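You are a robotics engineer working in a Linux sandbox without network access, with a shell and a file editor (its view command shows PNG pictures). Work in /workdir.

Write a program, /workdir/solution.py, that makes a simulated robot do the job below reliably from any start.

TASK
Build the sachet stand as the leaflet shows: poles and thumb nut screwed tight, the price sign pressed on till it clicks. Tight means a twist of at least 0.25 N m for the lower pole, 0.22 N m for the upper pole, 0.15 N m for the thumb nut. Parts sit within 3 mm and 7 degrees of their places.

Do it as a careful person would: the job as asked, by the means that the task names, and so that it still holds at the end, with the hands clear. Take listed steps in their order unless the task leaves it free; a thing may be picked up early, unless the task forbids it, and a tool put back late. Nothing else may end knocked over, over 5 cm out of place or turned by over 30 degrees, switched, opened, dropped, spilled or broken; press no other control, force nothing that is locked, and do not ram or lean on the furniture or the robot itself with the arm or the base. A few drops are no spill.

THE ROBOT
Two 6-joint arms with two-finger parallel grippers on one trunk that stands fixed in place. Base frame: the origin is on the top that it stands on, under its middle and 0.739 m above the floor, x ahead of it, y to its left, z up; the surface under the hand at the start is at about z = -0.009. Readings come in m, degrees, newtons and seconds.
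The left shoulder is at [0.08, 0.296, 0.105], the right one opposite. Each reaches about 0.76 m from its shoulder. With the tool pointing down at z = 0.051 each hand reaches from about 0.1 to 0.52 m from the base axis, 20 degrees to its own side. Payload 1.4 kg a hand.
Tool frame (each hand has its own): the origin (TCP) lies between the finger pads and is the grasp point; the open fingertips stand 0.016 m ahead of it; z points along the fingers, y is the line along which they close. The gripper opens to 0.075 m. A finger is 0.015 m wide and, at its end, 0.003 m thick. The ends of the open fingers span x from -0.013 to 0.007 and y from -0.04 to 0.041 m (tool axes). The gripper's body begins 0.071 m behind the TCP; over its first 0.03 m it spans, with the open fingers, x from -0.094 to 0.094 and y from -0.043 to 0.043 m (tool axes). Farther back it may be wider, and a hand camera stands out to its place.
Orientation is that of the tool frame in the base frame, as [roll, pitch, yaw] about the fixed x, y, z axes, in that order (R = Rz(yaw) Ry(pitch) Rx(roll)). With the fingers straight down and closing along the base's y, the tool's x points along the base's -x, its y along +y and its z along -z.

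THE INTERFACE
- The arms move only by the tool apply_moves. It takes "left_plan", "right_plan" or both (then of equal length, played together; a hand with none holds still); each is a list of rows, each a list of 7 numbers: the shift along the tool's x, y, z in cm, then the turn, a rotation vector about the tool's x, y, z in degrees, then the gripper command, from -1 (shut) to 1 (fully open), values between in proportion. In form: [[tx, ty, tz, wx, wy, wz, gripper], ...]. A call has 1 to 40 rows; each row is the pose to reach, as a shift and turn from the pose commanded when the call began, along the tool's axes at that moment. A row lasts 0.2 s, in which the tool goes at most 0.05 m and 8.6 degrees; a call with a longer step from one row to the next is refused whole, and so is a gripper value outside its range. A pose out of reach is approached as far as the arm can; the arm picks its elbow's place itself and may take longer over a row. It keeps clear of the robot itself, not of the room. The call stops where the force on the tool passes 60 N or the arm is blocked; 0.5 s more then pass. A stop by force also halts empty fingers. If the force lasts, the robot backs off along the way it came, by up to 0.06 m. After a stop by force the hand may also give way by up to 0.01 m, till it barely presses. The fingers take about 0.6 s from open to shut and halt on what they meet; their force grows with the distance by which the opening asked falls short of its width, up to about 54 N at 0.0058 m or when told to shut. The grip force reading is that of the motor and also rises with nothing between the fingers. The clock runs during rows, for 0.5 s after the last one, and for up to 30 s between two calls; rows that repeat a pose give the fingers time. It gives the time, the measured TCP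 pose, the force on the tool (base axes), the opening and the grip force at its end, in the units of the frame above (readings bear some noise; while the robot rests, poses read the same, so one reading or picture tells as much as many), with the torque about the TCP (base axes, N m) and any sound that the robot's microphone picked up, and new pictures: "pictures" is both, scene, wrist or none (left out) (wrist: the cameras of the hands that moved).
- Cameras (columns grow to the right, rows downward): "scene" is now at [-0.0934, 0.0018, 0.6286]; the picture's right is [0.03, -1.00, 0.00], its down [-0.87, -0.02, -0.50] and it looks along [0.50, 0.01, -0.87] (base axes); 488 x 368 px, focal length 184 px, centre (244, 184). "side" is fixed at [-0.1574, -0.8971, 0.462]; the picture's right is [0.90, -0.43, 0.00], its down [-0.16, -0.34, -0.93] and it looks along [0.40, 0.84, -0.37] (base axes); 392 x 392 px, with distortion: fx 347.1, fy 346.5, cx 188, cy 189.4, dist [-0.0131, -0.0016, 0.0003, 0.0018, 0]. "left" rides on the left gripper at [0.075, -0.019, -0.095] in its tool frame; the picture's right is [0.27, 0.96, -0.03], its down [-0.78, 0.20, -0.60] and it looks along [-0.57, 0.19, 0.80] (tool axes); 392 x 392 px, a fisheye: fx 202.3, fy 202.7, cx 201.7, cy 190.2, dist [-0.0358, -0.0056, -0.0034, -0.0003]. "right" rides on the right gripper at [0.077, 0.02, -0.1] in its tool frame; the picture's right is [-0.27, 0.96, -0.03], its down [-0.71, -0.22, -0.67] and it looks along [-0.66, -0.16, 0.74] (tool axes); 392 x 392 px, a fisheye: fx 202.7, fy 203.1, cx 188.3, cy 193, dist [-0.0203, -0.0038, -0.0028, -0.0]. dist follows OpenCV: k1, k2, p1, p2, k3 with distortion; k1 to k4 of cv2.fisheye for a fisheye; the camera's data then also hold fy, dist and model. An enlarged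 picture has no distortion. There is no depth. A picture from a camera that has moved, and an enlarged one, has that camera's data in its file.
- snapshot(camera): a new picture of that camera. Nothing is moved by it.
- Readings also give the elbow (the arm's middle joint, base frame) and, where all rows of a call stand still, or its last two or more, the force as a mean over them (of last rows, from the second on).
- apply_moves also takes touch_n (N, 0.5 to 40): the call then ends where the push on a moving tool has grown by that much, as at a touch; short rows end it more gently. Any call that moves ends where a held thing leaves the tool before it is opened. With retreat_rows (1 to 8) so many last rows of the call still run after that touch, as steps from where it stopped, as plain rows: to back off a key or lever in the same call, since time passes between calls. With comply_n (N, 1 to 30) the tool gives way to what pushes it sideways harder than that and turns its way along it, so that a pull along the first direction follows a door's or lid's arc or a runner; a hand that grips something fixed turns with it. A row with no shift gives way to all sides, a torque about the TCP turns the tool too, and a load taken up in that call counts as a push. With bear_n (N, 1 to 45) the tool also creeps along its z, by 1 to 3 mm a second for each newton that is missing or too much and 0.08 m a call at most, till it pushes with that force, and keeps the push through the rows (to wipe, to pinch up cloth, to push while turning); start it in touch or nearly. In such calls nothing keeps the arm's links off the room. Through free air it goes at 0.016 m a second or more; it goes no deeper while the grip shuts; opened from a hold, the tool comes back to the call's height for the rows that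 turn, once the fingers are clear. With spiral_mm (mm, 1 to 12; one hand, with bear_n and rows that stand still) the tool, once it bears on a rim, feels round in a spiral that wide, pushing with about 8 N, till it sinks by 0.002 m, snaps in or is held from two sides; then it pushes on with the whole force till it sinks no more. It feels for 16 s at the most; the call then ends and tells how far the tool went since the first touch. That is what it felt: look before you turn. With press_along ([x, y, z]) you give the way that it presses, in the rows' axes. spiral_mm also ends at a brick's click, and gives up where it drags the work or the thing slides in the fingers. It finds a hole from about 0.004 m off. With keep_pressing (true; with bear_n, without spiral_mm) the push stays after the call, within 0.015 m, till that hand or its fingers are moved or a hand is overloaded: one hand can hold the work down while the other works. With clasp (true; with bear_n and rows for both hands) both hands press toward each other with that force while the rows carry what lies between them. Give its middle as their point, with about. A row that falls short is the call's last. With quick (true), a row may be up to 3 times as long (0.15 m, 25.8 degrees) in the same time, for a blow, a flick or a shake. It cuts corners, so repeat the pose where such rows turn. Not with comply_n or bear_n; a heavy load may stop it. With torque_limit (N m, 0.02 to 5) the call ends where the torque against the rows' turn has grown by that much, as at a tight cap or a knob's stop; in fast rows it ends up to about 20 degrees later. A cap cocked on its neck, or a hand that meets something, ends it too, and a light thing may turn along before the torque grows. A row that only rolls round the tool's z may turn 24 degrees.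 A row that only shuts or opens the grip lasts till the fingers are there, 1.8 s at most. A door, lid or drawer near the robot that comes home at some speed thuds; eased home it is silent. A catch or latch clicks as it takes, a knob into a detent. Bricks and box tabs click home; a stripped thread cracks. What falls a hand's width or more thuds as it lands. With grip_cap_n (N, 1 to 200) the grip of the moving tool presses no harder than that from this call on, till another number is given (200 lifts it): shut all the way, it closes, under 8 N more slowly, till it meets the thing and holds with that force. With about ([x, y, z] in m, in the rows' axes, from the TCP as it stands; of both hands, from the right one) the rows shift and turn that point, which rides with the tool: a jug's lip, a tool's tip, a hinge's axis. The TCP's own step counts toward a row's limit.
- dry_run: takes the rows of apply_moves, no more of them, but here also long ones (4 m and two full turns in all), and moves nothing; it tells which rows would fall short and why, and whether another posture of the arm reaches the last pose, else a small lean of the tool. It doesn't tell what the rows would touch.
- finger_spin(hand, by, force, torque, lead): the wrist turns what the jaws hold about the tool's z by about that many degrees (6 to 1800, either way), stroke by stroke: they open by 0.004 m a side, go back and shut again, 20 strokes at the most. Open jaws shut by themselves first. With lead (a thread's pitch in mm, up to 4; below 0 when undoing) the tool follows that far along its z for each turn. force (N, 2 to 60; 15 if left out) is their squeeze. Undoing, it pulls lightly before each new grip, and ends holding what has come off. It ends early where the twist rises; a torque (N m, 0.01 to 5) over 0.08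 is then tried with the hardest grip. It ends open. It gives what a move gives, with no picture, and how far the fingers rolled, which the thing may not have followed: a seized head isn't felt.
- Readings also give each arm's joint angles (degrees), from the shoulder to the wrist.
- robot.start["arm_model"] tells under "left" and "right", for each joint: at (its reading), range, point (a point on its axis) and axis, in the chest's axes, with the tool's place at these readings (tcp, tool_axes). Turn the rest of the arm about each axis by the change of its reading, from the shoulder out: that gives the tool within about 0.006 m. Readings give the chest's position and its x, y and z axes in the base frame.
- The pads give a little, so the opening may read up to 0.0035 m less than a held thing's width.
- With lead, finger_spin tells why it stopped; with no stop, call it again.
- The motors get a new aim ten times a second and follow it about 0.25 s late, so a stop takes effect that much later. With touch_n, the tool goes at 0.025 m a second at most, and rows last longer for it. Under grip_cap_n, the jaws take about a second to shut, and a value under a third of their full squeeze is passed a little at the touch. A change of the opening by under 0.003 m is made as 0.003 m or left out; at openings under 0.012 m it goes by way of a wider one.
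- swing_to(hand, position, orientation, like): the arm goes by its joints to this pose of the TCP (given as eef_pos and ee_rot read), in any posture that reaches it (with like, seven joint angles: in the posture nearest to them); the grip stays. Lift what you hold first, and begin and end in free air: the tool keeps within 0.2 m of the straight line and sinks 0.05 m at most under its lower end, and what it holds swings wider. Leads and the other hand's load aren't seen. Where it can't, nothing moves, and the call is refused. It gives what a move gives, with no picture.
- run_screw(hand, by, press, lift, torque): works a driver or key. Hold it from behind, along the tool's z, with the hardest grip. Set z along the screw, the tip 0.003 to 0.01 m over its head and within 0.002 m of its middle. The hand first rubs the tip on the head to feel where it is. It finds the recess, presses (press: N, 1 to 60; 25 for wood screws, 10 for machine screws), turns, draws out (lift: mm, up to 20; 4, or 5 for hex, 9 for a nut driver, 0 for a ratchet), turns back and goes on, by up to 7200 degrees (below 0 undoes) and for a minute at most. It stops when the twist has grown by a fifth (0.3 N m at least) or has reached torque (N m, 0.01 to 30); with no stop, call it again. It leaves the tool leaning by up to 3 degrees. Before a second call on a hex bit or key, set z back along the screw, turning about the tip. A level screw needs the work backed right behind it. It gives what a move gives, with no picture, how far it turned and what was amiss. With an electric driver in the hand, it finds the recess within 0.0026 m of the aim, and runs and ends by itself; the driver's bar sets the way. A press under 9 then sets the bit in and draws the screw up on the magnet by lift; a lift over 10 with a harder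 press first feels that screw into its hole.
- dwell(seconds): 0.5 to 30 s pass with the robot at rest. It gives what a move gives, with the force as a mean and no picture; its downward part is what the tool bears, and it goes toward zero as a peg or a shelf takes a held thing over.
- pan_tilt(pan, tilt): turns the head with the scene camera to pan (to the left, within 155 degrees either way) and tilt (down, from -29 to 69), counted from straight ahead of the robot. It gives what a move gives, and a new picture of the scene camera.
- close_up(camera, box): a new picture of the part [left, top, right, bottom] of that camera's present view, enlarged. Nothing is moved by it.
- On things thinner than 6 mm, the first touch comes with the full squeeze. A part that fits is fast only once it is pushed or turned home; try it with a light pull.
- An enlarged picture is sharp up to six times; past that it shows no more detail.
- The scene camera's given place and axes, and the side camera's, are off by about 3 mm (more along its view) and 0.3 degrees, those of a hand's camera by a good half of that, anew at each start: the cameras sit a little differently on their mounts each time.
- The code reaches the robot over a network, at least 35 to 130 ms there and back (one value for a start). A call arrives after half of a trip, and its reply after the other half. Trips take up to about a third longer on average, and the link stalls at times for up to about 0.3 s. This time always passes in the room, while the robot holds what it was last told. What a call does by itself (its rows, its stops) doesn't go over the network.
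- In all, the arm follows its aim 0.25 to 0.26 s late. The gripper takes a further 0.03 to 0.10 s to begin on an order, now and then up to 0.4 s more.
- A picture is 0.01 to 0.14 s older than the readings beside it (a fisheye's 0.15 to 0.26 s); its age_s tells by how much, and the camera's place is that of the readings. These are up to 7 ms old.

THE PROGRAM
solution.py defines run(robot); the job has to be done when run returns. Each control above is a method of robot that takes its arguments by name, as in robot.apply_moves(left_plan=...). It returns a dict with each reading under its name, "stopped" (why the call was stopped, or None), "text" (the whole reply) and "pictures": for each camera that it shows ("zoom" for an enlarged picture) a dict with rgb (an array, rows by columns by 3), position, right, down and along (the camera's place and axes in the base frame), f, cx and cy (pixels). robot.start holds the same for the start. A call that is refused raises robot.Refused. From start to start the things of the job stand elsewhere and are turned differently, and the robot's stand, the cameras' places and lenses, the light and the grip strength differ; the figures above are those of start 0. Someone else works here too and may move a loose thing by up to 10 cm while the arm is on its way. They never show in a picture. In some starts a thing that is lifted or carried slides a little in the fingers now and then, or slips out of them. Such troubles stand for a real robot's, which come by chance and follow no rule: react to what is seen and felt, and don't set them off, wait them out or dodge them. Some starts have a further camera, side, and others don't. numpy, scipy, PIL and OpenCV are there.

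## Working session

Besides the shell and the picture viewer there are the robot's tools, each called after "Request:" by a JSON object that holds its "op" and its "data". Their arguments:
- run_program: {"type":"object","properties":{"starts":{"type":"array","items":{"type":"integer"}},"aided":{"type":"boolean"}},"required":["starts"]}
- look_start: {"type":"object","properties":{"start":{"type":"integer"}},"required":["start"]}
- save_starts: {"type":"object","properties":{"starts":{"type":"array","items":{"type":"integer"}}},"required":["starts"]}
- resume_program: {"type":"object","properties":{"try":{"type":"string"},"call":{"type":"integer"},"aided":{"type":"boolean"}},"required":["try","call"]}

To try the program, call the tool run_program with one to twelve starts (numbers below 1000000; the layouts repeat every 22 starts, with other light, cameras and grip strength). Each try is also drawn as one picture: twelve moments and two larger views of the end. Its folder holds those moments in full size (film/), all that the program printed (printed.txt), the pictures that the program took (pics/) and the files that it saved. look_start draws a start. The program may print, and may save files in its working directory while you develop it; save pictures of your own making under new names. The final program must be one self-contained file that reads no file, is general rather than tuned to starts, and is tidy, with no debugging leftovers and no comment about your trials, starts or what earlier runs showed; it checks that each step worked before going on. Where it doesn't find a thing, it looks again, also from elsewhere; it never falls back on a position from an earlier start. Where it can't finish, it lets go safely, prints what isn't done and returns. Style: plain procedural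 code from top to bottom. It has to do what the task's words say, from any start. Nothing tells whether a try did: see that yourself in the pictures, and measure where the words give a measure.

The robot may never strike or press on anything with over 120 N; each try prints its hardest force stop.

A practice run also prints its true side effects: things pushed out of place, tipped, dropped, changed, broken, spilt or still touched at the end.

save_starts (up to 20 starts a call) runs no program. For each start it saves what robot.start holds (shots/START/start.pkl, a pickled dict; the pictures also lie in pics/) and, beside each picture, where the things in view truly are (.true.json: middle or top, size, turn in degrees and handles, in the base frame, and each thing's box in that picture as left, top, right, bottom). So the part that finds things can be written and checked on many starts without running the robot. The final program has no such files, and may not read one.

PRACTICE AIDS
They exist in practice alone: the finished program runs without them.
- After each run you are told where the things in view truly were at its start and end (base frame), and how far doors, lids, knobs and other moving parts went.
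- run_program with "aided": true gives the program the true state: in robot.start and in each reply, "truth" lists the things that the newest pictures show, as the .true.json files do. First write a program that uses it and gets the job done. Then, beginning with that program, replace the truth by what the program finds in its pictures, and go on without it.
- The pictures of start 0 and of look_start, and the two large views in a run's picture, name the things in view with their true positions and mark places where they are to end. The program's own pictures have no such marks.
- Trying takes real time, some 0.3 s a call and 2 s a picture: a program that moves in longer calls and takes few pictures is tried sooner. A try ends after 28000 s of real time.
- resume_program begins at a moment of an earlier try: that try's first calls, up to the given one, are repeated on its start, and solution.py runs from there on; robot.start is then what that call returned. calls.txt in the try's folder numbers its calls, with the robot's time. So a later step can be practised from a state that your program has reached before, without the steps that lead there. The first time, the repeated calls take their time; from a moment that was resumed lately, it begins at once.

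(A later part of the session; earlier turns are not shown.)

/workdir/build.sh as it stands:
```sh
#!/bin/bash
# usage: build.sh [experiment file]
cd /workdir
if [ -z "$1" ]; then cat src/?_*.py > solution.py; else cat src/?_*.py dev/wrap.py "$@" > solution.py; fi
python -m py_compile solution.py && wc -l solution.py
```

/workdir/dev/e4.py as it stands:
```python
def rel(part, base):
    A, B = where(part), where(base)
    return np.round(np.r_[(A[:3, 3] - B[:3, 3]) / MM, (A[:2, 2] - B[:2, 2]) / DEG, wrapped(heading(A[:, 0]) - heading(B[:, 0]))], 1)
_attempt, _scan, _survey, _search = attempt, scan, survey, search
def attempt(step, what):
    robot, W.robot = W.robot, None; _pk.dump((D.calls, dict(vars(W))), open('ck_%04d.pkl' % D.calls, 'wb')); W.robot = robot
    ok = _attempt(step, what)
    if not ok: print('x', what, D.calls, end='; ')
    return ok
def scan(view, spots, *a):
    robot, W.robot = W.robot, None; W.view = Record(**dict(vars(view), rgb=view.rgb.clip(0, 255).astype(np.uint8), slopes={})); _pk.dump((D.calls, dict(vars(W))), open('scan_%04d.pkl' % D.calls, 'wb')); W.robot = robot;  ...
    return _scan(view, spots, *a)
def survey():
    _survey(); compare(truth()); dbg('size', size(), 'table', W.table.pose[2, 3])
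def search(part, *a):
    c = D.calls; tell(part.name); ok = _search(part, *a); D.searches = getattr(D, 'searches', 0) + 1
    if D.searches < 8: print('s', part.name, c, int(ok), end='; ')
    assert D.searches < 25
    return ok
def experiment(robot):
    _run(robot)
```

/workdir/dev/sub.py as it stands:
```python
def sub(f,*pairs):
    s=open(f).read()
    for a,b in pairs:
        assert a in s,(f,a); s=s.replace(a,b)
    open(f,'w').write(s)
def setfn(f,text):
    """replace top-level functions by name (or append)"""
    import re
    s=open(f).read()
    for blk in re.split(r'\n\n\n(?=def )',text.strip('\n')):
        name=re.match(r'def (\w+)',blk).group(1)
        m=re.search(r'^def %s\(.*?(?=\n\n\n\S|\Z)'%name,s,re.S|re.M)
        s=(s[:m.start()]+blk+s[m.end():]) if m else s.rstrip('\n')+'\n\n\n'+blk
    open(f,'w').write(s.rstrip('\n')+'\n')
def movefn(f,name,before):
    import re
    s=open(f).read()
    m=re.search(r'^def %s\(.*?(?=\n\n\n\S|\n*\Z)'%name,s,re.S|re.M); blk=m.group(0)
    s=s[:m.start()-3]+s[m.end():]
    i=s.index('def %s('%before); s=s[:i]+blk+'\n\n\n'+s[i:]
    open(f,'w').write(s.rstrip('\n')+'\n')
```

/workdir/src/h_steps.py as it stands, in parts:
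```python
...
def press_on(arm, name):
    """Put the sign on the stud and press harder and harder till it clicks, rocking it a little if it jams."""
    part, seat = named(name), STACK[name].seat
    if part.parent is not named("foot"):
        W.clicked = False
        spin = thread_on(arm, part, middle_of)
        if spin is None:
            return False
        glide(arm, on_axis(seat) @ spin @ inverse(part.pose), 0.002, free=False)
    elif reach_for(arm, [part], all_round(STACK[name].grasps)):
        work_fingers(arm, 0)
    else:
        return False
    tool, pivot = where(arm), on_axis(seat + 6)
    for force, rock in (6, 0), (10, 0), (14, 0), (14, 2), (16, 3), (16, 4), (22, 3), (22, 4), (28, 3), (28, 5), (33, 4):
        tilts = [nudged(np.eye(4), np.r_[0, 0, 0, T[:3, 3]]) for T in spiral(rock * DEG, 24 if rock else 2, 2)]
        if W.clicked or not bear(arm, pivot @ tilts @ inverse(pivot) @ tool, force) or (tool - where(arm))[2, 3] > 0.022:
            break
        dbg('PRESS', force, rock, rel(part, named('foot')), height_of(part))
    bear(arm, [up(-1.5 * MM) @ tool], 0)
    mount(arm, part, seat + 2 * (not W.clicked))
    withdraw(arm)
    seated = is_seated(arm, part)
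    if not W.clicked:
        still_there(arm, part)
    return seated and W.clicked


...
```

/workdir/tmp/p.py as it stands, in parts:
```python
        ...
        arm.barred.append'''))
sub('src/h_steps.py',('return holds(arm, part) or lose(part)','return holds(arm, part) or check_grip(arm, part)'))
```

Request:
{"op": "run_program", "data": {"starts": [88,90,92,93,96,97], "aided": true}}

```text
start 88: the program ran to its end; ended at 781 s after 436 calls; force stops 0; side effects: none; picture: runs/028_start88/film.png
truly, at the start (base frame, m): stand foot middle [0.367, -0.145, 0.012], turned 101.0 degrees; collar middle [0.339, 0.037, -0.002], turned -59.0 degrees; slotted hub middle [0.352, 0.192, 0.002], turned -12.0 degrees; hook arm middle [0.099, 0.002, 0.004], turned 108.0 degrees; hook arm middle [0.166, -0.24, 0.004], turned -36.0 degrees; hook arm middle [0.249, -0.004, 0.004], turned -110.0 degrees; hook arm middle [0.221, 0.103, 0.004], turned -138.0 degrees; hook arm middle [0.139, -0.024, 0.004], turned -87.0 degrees; hook arm middle [0.466, 0.037, 0.004], turned -115.0 degrees; hub cover middle [0.413, -0.403, -0.005], turned 106.0 degrees; lower pole middle [0.209, -0.133, 0.004], turned -123.0 degrees; upper pole middle [0.492, -0.244, 0.054], turned -118.0 degrees; thumb nut middle [0.262, -0.29, -0.003], turned 159.0 degrees; price sign middle [0.176, -0.353, 0.008], turned 105.0 degrees; rosette middle [0.347, -0.512, 0.0], turned -44.0 degrees; rosette middle [0.428, -0.551, 0.0], turned -125.0 degrees
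truly, at the end (base frame, m): stand foot middle [0.366, -0.145, 0.012], turned 99.0 degrees; collar middle [0.339, 0.037, -0.002], turned -59.0 degrees; slotted hub middle [0.352, 0.192, 0.002], turned -12.0 degrees; hook arm middle [0.099, 0.002, 0.004], turned 108.0 degrees; hook arm middle [0.166, -0.24, 0.004], turned -36.0 degrees; hook arm middle [0.249, -0.004, 0.004], turned -110.0 degrees; hook arm middle [0.221, 0.103, 0.004], turned -138.0 degrees; hook arm middle [0.139, -0.024, 0.004], turned -87.0 degrees; hook arm middle [0.466, 0.037, 0.004], turned -115.0 degrees; hub cover middle [0.413, -0.403, -0.005], turned 106.0 degrees; lower pole middle [0.366, -0.145, 0.065], turned 8.0 degrees; upper pole middle [0.366, -0.145, 0.159], turned 12.0 degrees; thumb nut middle [0.262, -0.29, -0.003], turned 159.0 degrees; price sign middle [0.366, -0.145, 0.229], turned -112.0 degrees; sachet stand leaflet middle [0.618, -0.019, 0.122], turned -102.0 degrees
s sign 62 1; s sign 350 1; force 8 True [0.3, -0.5, 5.4] bare True
calls 436 real s 704

start 90: the program ran to its end; ended at 798 s after 508 calls; force stops 0; side effects: none; picture: runs/028_start90/film.png
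truly, at the start (base frame, m): stand foot middle [0.371, 0.047, 0.012], turned -172.0 degrees; collar middle [0.151, 0.058, -0.002], turned 178.0 degrees; slotted hub middle [0.162, -0.141, 0.002], turned 58.0 degrees; hook arm middle [0.354, 0.425, 0.004], turned -123.0 degrees; hook arm middle [0.456, 0.203, 0.004], turned -83.0 degrees; hook arm middle [0.186, 0.465, 0.004], turned 78.0 degrees; hook arm middle [0.088, 0.146, 0.004], turned -147.0 degrees; hook arm middle [0.481, 0.333, 0.004], turned 88.0 degrees; hook arm middle [0.234, 0.256, 0.004], turned 121.0 degrees; hub cover middle [0.348, -0.164, -0.005], turned -125.0 degrees; lower pole middle [0.298, 0.254, 0.004], turned 91.0 degrees; upper pole middle [0.446, -0.1, 0.055], turned -101.0 degrees; thumb nut middle [0.368, 0.271, -0.003], turned 95.0 degrees; price sign middle [0.165, 0.384, 0.008], turned 168.0 degrees; rosette middle [0.329, -0.27, -0.001], turned -77.0 degrees; rosette middle [0.418, -0.366, -0.001], turned -63.0 degrees
truly, at the end (base frame, m): stand foot middle [0.371, 0.046, 0.012], turned -174.0 degrees; collar middle [0.37, 0.046, 0.016], turned -153.0 degrees; slotted hub middle [0.162, -0.141, 0.002], turned 58.0 degrees; hook arm middle [0.354, 0.425, 0.004], turned -123.0 degrees; hook arm middle [0.456, 0.203, 0.004], turned -83.0 degrees; hook arm middle [0.186, 0.465, 0.004], turned 78.0 degrees; hook arm middle [0.088, 0.146, 0.004], turned -147.0 degrees; hook arm middle [0.481, 0.333, 0.004], turned 88.0 degrees; hook arm middle [0.234, 0.256, 0.004], turned 121.0 degrees; hub cover middle [0.348, -0.164, -0.005], turned -125.0 degrees; lower pole middle [0.371, 0.046, 0.066], turned 37.0 degrees; upper pole middle [0.371, 0.046, 0.162], turned 160.0 degrees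; thumb nut middle [0.368, 0.271, -0.003], turned 95.0 degrees; price sign middle [0.371, 0.046, 0.234], turned -4.0 degrees; plug-in bulb middle [0.299, -0.354, -0.001], turned -67.0 degrees; plug-in bulb middle [0.261, -0.303, -0.001], turned -84.0 degrees
s sign 57 1; s lower pole 142 1; force 40 True [-0.3, -0.8, 33.0]  True
calls 508 real s 817

start 92: the program ran to its end; ended at 716 s after 413 calls; force stops 0; side effects: none; picture: runs/028_start92/film.png
truly, at the start (base frame, m): stand foot middle [0.419, -0.12, 0.021], turned -100.0 degrees; collar middle [0.379, -0.434, 0.007], turned 12.0 degrees; slotted hub middle [0.204, -0.366, 0.011], turned -137.0 degrees; hook arm middle [0.286, -0.089, 0.013], turned -143.0 degrees; hook arm middle [0.138, 0.137, 0.013], turned -122.0 degrees; hook arm middle [0.209, -0.013, 0.013], turned 45.0 degrees; hook arm middle [0.441, 0.246, 0.013], turned -58.0 degrees; hook arm middle [0.321, 0.022, 0.013], turned 141.0 degrees; hook arm middle [0.51, 0.135, 0.013], turned 81.0 degrees; hub cover middle [0.416, 0.041, 0.004], turned -80.0 degrees; lower pole middle [0.272, -0.259, 0.012], turned 12.0 degrees; upper pole middle [0.365, -0.276, 0.062], turned -97.0 degrees; thumb nut middle [0.177, -0.172, 0.006], turned 108.0 degrees; price sign middle [0.416, 0.133, 0.016], turned 130.0 degrees; rosette middle [0.306, -0.471, 0.008], turned -130.0 degrees; rosette middle [0.413, -0.513, 0.008], turned -77.0 degrees
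truly, at the end (base frame, m): stand foot middle [0.415, -0.117, 0.021], turned -106.0 degrees; collar middle [0.379, -0.434, 0.007], turned 12.0 degrees; slotted hub middle [0.204, -0.366, 0.011], turned -137.0 degrees; hook arm middle [0.286, -0.089, 0.013], turned -143.0 degrees; hook arm middle [0.138, 0.137, 0.013], turned -122.0 degrees; hook arm middle [0.209, -0.013, 0.013], turned 45.0 degrees; hook arm middle [0.441, 0.246, 0.013], turned -58.0 degrees; hook arm middle [0.321, 0.022, 0.013], turned 141.0 degrees; hook arm middle [0.51, 0.135, 0.013], turned 81.0 degrees; hub cover middle [0.416, 0.041, 0.004], turned -80.0 degrees; lower pole middle [0.415, -0.117, 0.072], turned 127.0 degrees; upper pole middle [0.415, -0.117, 0.166], turned -62.0 degrees; thumb nut middle [0.177, -0.172, 0.006], turned 108.0 degrees; price sign middle [0.415, -0.117, 0.235], turned 152.0 degrees; sachet stand leaflet middle [0.62, -0.104, 0.131], turned -96.0 degrees
s hub 62 1; force 40 False [-1.7, -0.2, 3.6] bare True
calls 413 real s 654

start 93: the program ran to its end; ended at 761 s after 447 calls; force stops 0; side effects: none; picture: runs/028_start93/film.png
truly, at the start (base frame, m): stand foot middle [0.407, 0.215, 0.019], turned -123.0 degrees; collar middle [0.464, 0.496, 0.004], turned 82.0 degrees; slotted hub middle [0.36, 0.56, 0.008], turned -62.0 degrees; hook arm middle [0.242, 0.278, 0.011], turned -126.0 degrees; hook arm middle [0.12, 0.435, 0.011], turned 14.0 degrees; hook arm middle [0.191, 0.483, 0.011], turned 104.0 degrees; hook arm middle [0.273, 0.361, 0.011], turned 160.0 degrees; hook arm middle [0.243, 0.576, 0.011], turned 145.0 degrees; hook arm middle [0.487, 0.411, 0.011], turned -7.0 degrees; hub cover middle [0.24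, 0.028, 0.001], turned -170.0 degrees; lower pole middle [0.542, -0.029, 0.01], turned 138.0 degrees; upper pole middle [0.41, 0.03, 0.064], turned -90.0 degrees; thumb nut middle [0.337, 0.014, 0.003], turned -51.0 degrees; price sign middle [0.251, 0.168, 0.014], turned -49.0 degrees; rosette middle [0.416, -0.289, 0.005], turned -75.0 degrees; rosette middle [0.48, -0.256, 0.005], turned -74.0 degrees
truly, at the end (base frame, m): stand foot middle [0.407, 0.215, 0.019], turned -123.0 degrees; collar middle [0.464, 0.496, 0.004], turned 82.0 degrees; slotted hub middle [0.36, 0.56, 0.008], turned -62.0 degrees; hook arm middle [0.242, 0.278, 0.011], turned -126.0 degrees; hook arm middle [0.12, 0.435, 0.011], turned 14.0 degrees; hook arm middle [0.191, 0.483, 0.011], turned 104.0 degrees; hook arm middle [0.273, 0.361, 0.011], turned 160.0 degrees; hook arm middle [0.243, 0.576, 0.011], turned 145.0 degrees; hook arm middle [0.487, 0.411, 0.011], turned -7.0 degrees; hub cover middle [0.24, 0.028, 0.001], turned -170.0 degrees; lower pole middle [0.407, 0.215, 0.076], turned 3.0 degrees; upper pole middle [0.407, 0.215, 0.177], turned 109.0 degrees; thumb nut middle [0.337, 0.014, 0.003], turned -51.0 degrees; price sign middle [0.407, 0.215, 0.253], turned 10.0 degrees; plug-in bulb middle [0.241, -0.279, 0.005], turned -73.0 degrees; rosette middle [0.313, -0.249, 0.005], turned -68.0 degrees
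s hub 56 1; s hook 77 1; s lower pole 120 1; s lower pole 143 1; force 18 True [-0.5, 0.8, 15.6] bare True
calls 447 real s 709

start 96: the program ran to its end; ended at 670 s after 419 calls; force stops 0; side effects: none; picture: runs/028_start96/film.png
truly, at the start (base frame, m): stand foot middle [0.383, 0.069, 0.018], turned -68.0 degrees; collar middle [0.1, -0.164, 0.004], turned 142.0 degrees; slotted hub middle [0.233, -0.299, 0.008], turned -40.0 degrees; hook arm middle [0.105, 0.033, 0.01], turned -129.0 degrees; hook arm middle [0.195, 0.074, 0.01], turned 163.0 degrees; hook arm middle [0.234, 0.03, 0.01], turned 6.0 degrees; hook arm middle [0.15, 0.188, 0.01], turned -13.0 degrees; hook arm middle [0.16, 0.273, 0.01], turned -149.0 degrees; hook arm middle [0.321, 0.216, 0.01], turned -124.0 degrees; hub cover middle [0.363, -0.294, 0.0], turned 93.0 degrees; lower pole middle [0.249, -0.142, 0.009], turned -152.0 degrees; upper pole middle [0.363, -0.153, 0.063], turned -102.0 degrees; thumb nut middle [0.464, 0.215, 0.003], turned -129.0 degrees; price sign middle [0.276, 0.356, 0.013], turned 178.0 degrees; rosette middle [0.456, -0.359, 0.005], turned -140.0 degrees; rosette middle [0.375, -0.393, 0.005], turned -64.0 degrees
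truly, at the end (base frame, m): stand foot middle [0.383, 0.069, 0.018], turned -69.0 degrees; collar middle [0.383, 0.069, 0.022], turned -145.0 degrees; slotted hub middle [0.233, -0.299, 0.008], turned -40.0 degrees; hook arm middle [0.105, 0.033, 0.01], turned -129.0 degrees; hook arm middle [0.195, 0.074, 0.01], turned 163.0 degrees; hook arm middle [0.234, 0.03, 0.01], turned 6.0 degrees; hook arm middle [0.15, 0.188, 0.01], turned -13.0 degrees; hook arm middle [0.16, 0.273, 0.01], turned -149.0 degrees; hook arm middle [0.321, 0.216, 0.01], turned -124.0 degrees; hub cover middle [0.363, -0.294, 0.0], turned 93.0 degrees; lower pole middle [0.383, 0.069, 0.074], turned 102.0 degrees; upper pole middle [0.383, 0.069, 0.174], turned 45.0 degrees; thumb nut middle [0.464, 0.215, 0.003], turned -129.0 degrees; price sign middle [0.383, 0.069, 0.247], turned 169.0 degrees; plug-in bulb middle [0.243, -0.36, 0.006], turned -118.0 degrees; plug-in bulb middle [0.313, -0.389, 0.006], turned -49.0 degrees
force 32 True [0.3, -0.7, 28.2]  True
calls 419 real s 721

start 97: the program ran to its end; ended at 876 s after 544 calls; force stops 0; side effects: none; picture: runs/028_start97/film.png
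truly, at the start (base frame, m): stand foot middle [0.338, -0.039, 0.014], turned 92.0 degrees; collar middle [0.108, -0.189, 0.0], turned 176.0 degrees; slotted hub middle [0.234, -0.133, 0.004], turned -2.0 degrees; hook arm middle [0.298, 0.354, 0.006], turned -6.0 degrees; hook arm middle [0.167, -0.038, 0.006], turned -26.0 degrees; hook arm middle [0.23, 0.027, 0.006], turned -85.0 degrees; hook arm middle [0.382, 0.196, 0.006], turned -65.0 degrees; hook arm middle [0.002, -0.167, 0.006], turned -16.0 degrees; hook arm middle [0.209, 0.19, 0.006], turned -69.0 degrees; hub cover middle [0.22, -0.286, -0.002], turned 66.0 degrees; lower pole middle [0.298, 0.24, 0.006], turned -172.0 degrees; upper pole middle [0.324, -0.147, 0.054], turned -101.0 degrees; thumb nut middle [0.169, 0.072, 0.0], turned -88.0 degrees; price sign middle [0.425, 0.253, 0.009], turned -81.0 degrees; rosette middle [0.33, -0.393, 0.002], turned -65.0 degrees; rosette middle [0.343, -0.474, 0.002], turned -77.0 degrees
truly, at the end (base frame, m): stand foot middle [0.329, -0.041, 0.014], turned 48.0 degrees; collar middle [0.329, -0.041, 0.018], turned -7.0 degrees; slotted hub middle [0.234, -0.133, 0.004], turned -2.0 degrees; hook arm middle [0.298, 0.354, 0.006], turned -6.0 degrees; hook arm middle [0.167, -0.038, 0.006], turned -26.0 degrees; hook arm middle [0.23, 0.027, 0.006], turned -85.0 degrees; hook arm middle [0.382, 0.196, 0.006], turned -65.0 degrees; hook arm middle [0.002, -0.167, 0.006], turned -16.0 degrees; hook arm middle [0.209, 0.19, 0.006], turned -69.0 degrees; hub cover middle [0.22, -0.286, -0.002], turned 66.0 degrees; lower pole middle [0.329, -0.041, 0.064], turned 9.0 degrees; upper pole middle [0.329, -0.041, 0.155], turned -116.0 degrees; thumb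 nut middle [0.169, 0.072, 0.0], turned -88.0 degrees; price sign middle [0.329, -0.041, 0.222], turned -53.0 degrees; sachet stand leaflet middle [0.566, 0.065, 0.12], turned -97.0 degrees; rosette middle [0.33, -0.393, 0.002], turned -65.0 degrees
s sign 442 1; force 42 True [0.3, -0.2, 36.7]  True
calls 544 real s 880
```

```bash
cd /workdir && for s in 88 90 92 93 96 97; do echo == $s; grep "PUSH" runs/028_start$s/dbg.txt; done; for s in 88 93 97 92; do echo == $s; grep -B1 "PRESS" runs/028_start$s/dbg.txt | grep -v "^--" | grep "PRESS" | cut -c1-150; done;  grep "apply_moves" runs/028_start92/dbg.txt | tail -8 | cut -c1-260
```

```text
== 88
[420] PUSH tilt 40.000000000000014 [24.78 -2.75 81.48 61.39  0.29 -0.02] 4.99874367051094
== 90
[459] PUSH tilt 34.999999999999986 [-40.88  10.27  62.27  72.57  -0.41  -0.24] 4.997403431541778
== 92
[363] PUSH tilt 40.000000000000014 [25.31  9.02 68.34 63.18  1.03  0.52] 4.993879091292415
== 93
[420] PUSH tilt 40.000000000000014 [-13.63   0.93  72.    67.98  -0.54  -0.04] 4.997786124640788
== 96
[378] PUSH tilt 40.000000000000014 [-35.49   7.76  64.75  68.21   0.86   1.92] 4.988883208183623
== 97
[493] PUSH tilt 34.999999999999986 [44.76  4.88 73.13 67.8  -0.36 -1.6 ] 4.992157052789922
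== 88
[430] PRESS 4 [ 0.58 -0.66 -0.38] [('stand', 0, [0.366, -0.145, 0.012]), ('price', 0, [0.366, -0.145, 0.23])]
[432] PRESS 6 [ 0.63 -0.97 -0.73] [('stand', 0, [0.366, -0.145, 0.012]), ('price', 0, [0.366, -0.145, 0.23])]
[434] PRESS 8 [ 0.06 -1.52 -1.56] [('stand', 0, [0.366, -0.145, 0.012]), ('price', 0, [0.365, -0.145, 0.229])]
== 93
[431] PRESS 4 [-0.27 -0.09 -0.98] [('stand', 0, [0.407, 0.215, 0.019]), ('price', 0, [0.407, 0.214, 0.254])]
[433] PRESS 6 [-0.51 -0.15 -1.48] [('stand', 0, [0.407, 0.215, 0.019]), ('price', 0, [0.406, 0.214, 0.254])]
[435] PRESS 8 [-0.76 -0.18 -1.79] [('stand', 0, [0.407, 0.215, 0.019]), ('price', 0, [0.406, 0.214, 0.254])]
[437] PRESS 10 [-1.07 -0.26 -2.18] [('stand', 0, [0.407, 0.215, 0.019]), ('price', 0, [0.406, 0.215, 0.254])]
[439] PRESS 12 [-1.78 -0.15 -2.92] [('stand', 0, [0.407, 0.215, 0.019]), ('price', 0, [0.406, 0.215, 0.254])]
[441] PRESS 14 [-2.23  0.13 -3.41] [('stand', 0, [0.407, 0.215, 0.019]), ('price', 0, [0.406, 0.215, 0.254])]
[443] PRESS 16 [-2.48  0.43 -3.81] [('stand', 0, [0.407, 0.215, 0.019]), ('price', 0, [0.406, 0.215, 0.254])]
[445] PRESS 18 [-2.34  0.24 -4.78] [('stand', 0, [0.407, 0.215, 0.019]), ('price', 0, [0.406, 0.215, 0.253])]
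== 97
[504] PRESS 4 [ 0.03 -0.01 -1.07] [('stand', 0, [0.329, -0.041, 0.014]), ('price', 0, [0.329, -0.04, 0.223])]
[506] PRESS 6 [-0.17  0.12 -1.64] [('stand', 0, [0.329, -0.041, 0.014]), ('price', 0, [0.329, -0.04, 0.223])]
[508] PRESS 8 [-0.33 -0.19 -2.17] [('stand', 0, [0.329, -0.041, 0.014]), ('price', 0, [0.329, -0.04, 0.223])]
[510] PRESS 10 [-0.55 -0.34 -2.55] [('stand', 0, [0.329, -0.041, 0.014]), ('price', 0, [0.329, -0.04, 0.223])]
[512] PRESS 12 [-1.02 -0.41 -3.01] [('stand', 0, [0.329, -0.041, 0.014]), ('price', 0, [0.329, -0.04, 0.223])]
[514] PRESS 14 [-1.75 -1.12 -4.08] [('stand', 0, [0.329, -0.041, 0.014]), ('price', 0, [0.329, -0.04, 0.223])]
[516] PRESS 16 [-2.   -1.32 -4.44] [('stand', 0, [0.329, -0.041, 0.014]), ('price', 0, [0.329, -0.041, 0.223])]
[518] PRESS 18 [-1.93 -1.23 -4.74] [('stand', 0, [0.329, -0.041, 0.014]), ('price', 0, [0.329, -0.041, 0.223])]
[520] PRESS 20 [-2.32 -1.53 -6.11] [('stand', 0, [0.329, -0.041, 0.014]), ('price', 0, [0.329, -0.041, 0.223])]
[522] PRESS 22 [-2.65 -1.69 -8.05] [('stand', 0, [0.329, -0.041, 0.014]), ('price', 0, [0.329, -0.041, 0.223])]
[524] PRESS 24 [ -2.27  -1.31 -10.25] [('stand', 0, [0.329, -0.041, 0.014]), ('price', 0, [0.329, -0.041, 0.223])]
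[526] PRESS 26 [ -2.45  -1.43 -10.53] [('stand', 0, [0.329, -0.041, 0.014]), ('price', 0, [0.329, -0.041, 0.223])]
[528] PRESS 28 [ -2.69  -1.67 -11.02] [('stand', 0, [0.329, -0.041, 0.014]), ('price', 0, [0.329, -0.041, 0.223])]
[530] PRESS 30 [ -2.91  -1.77 -11.39] [('stand', 0, [0.329, -0.041, 0.014]), ('price', 0, [0.329, -0.041, 0.222])]
[532] PRESS 32 [ -3.09  -1.61 -11.79] [('stand', 0, [0.329, -0.041, 0.014]), ('price', 0, [0.329, -0.041, 0.222])]
[534] PRESS 34 [ -2.98  -1.91 -12.16] [('stand', 0, [0.329, -0.041, 0.014]), ('price', 0, [0.329, -0.041, 0.222])]
[536] PRESS 36 [ -3.12  -1.97 -12.55] [('stand', 0, [0.329, -0.041, 0.014]), ('price', 0, [0.329, -0.041, 0.222])]
[538] PRESS 38 [ -3.35  -2.25 -12.74] [('stand', 0, [0.329, -0.041, 0.014]), ('price', 0, [0.329, -0.041, 0.222])]
[540] PRESS 40 [ -3.54  -2.04 -13.32] [('stand', 0, [0.329, -0.041, 0.014]), ('price', 0, [0.329, -0.041, 0.222])]
[542] PRESS 42 [ -4.14  -2.73 -14.37] [('stand', 0, [0.329, -0.041, 0.014]), ('price', 3, [0.329, -0.041, 0.221])]
== 92
[374] PRESS 4 [-0.2  -0.64 -0.71] [('stand', 0, [0.415, -0.117, 0.021]), ('price', 0, [0.415, -0.117, 0.236])]
[376] PRESS 6 [-0.02 -1.12 -0.95] [('stand', 0, [0.415, -0.117, 0.021]), ('price', 0, [0.416, -0.117, 0.236])]
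[378] PRESS 8 [-0.14 -1.14 -1.14] [('stand', 0, [0.415, -0.117, 0.021]), ('price', 0, [0.416, -0.117, 0.236])]
[380] PRESS 10 [-0.36 -1.   -1.64] [('stand', 0, [0.415, -0.117, 0.021]), ('price', 0, [0.416, -0.117, 0.236])]
[382] PRESS 12 [-1.23 -1.19 -2.28] [('stand', 0, [0.415, -0.117, 0.021]), ('price', 0, [0.415, -0.117, 0.236])]
[384] PRESS 14 [-1.74 -1.54 -2.79] [('stand', 0, [0.415, -0.117, 0.021]), ('price', 0, [0.415, -0.117, 0.236])]
[386] PRESS 16 [-1.84 -1.97 -3.15] [('stand', 0, [0.415, -0.117, 0.021]), ('price', 0, [0.415, -0.117, 0.236])]
[388] PRESS 18 [-2.43 -1.86 -4.63] [('stand', 0, [0.415, -0.117, 0.021]), ('price', 0, [0.415, -0.117, 0.236])]
[390] PRESS 20 [-2.72 -2.4  -6.03] [('stand', 0, [0.415, -0.117, 0.021]), ('price', 0, [0.415, -0.117, 0.236])]
[392] PRESS 22 [-1.81 -2.2  -9.25] [('stand', 0, [0.415, -0.117, 0.021]), ('price', 0, [0.415, -0.117, 0.236])]
[394] PRESS 24 [-2.25 -1.99 -9.6 ] [('stand', 0, [0.415, -0.117, 0.021]), ('price', 0, [0.415, -0.117, 0.236])]
[396] PRESS 26 [-2.29 -2.28 -9.91] [('stand', 0, [0.415, -0.117, 0.021]), ('price', 0, [0.415, -0.117, 0.236])]
[398] PRESS 28 [ -2.29  -2.67 -10.17] [('stand', 0, [0.415, -0.117, 0.021]), ('price', 0, [0.415, -0.117, 0.236])]
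[400] PRESS 30 [ -2.34  -3.   -10.37] [('stand', 0, [0.415, -0.117, 0.021]), ('price', 0, [0.415, -0.117, 0.236])]
[402] PRESS 32 [ -2.3   -3.39 -10.79] [('stand', 0, [0.415, -0.117, 0.021]), ('price', 0, [0.415, -0.117, 0.236])]
[404] PRESS 34 [ -2.66  -3.26 -10.98] [('stand', 0, [0.415, -0.117, 0.021]), ('price', 0, [0.415, -0.117, 0.236])]
[406] PRESS 36 [ -1.76  -3.13 -11.38] [('stand', 0, [0.415, -0.117, 0.021]), ('price', 0, [0.416, -0.117, 0.236])]
[408] PRESS 38 [ -1.33  -3.06 -12.11] [('stand', 0, [0.415, -0.117, 0.021]), ('price', 1, [0.416, -0.117, 0.236])]
[411] PRESS 40 [-0.26 -0.5  -1.99] [('stand', 0, [0.415, -0.117, 0.021]), ('price', 0, [0.415, -0.117, 0.235])]
[399]    apply_moves {'right_plan': 5} t 704.1 [0.4113, -0.1274, 0.2498] F [1.6, -0.1, 28.4] M [0.08, -0.32, -0.01] w 0.0 43.4
[401]    apply_moves {'right_plan': 5} t 705.8 [0.4115, -0.1282, 0.2493] F [1.7, 0.7, 30.2] M [0.02, -0.31, -0.05] w 0.0 43.4
[403]    apply_moves {'right_plan': 5} t 707.4 [0.411, -0.1277, 0.2493] F [1.1, 0.9, 31.8] M [0.07, -0.28, 0.04] w 0.0 43.2
[405]    apply_moves {'right_plan': 5} t 709.0 [0.4121, -0.1277, 0.2489] F [1.0, 0.7, 34.8] M [0.05, -0.26, -0.02] w 0.0 43.3
[407]    apply_moves {'right_plan': 5} t 710.7 [0.4126, -0.1275, 0.2482] F [0.5, 0.6, 35.2] M [0.07, -0.32, -0.02] w 0.0 43.1
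[409]    apply_moves {'right_plan': 5} t 712.9 [0.413, -0.1249, 0.2565] F [-2.4, -0.4, 5.2] M [0.03, 0.02, -0.04] w 0.0 42.8 heard: snap stops so far: 1 stopped in row 5 (right hand): the arm was blocked (hand on something outside); the commanded pose is now t
[412]    apply_moves {'right_plan': 3} t 714.9 [0.4139, -0.125, 0.2592] F [-2.3, -0.4, 1.6] M [-0.04, -0.04, 0.01] w 0.0 43.6 stops so far: 1
[413]    apply_moves {'right_plan': 4} t 716.3 [0.4149, -0.1244, 0.282] F [-2.0, -1.0, -3.4] M [-0.03, -0.02, -0.03] w 0.0 42.9 stops so far: 1
```

```bash
cd /workdir && python - <<'E'
import sys; sys.path.insert(0,'dev')
from sub import *
sub('src/h_steps.py',('(6, 0), (10, 0), (14, 0), (14, 2), (16, 3), (16, 4), (22, 3), (22, 4), (28, 3), (28, 5), (33, 4):','(6, 0), (10, 0), (14, 0), (18, 0), (18, 3), (22, 3), (25, 4), (28, 3), (28, 5), (33, 4), (33, 6):'))
E
./build.sh dev/e4.py
```

```text
2261 solution.py
```

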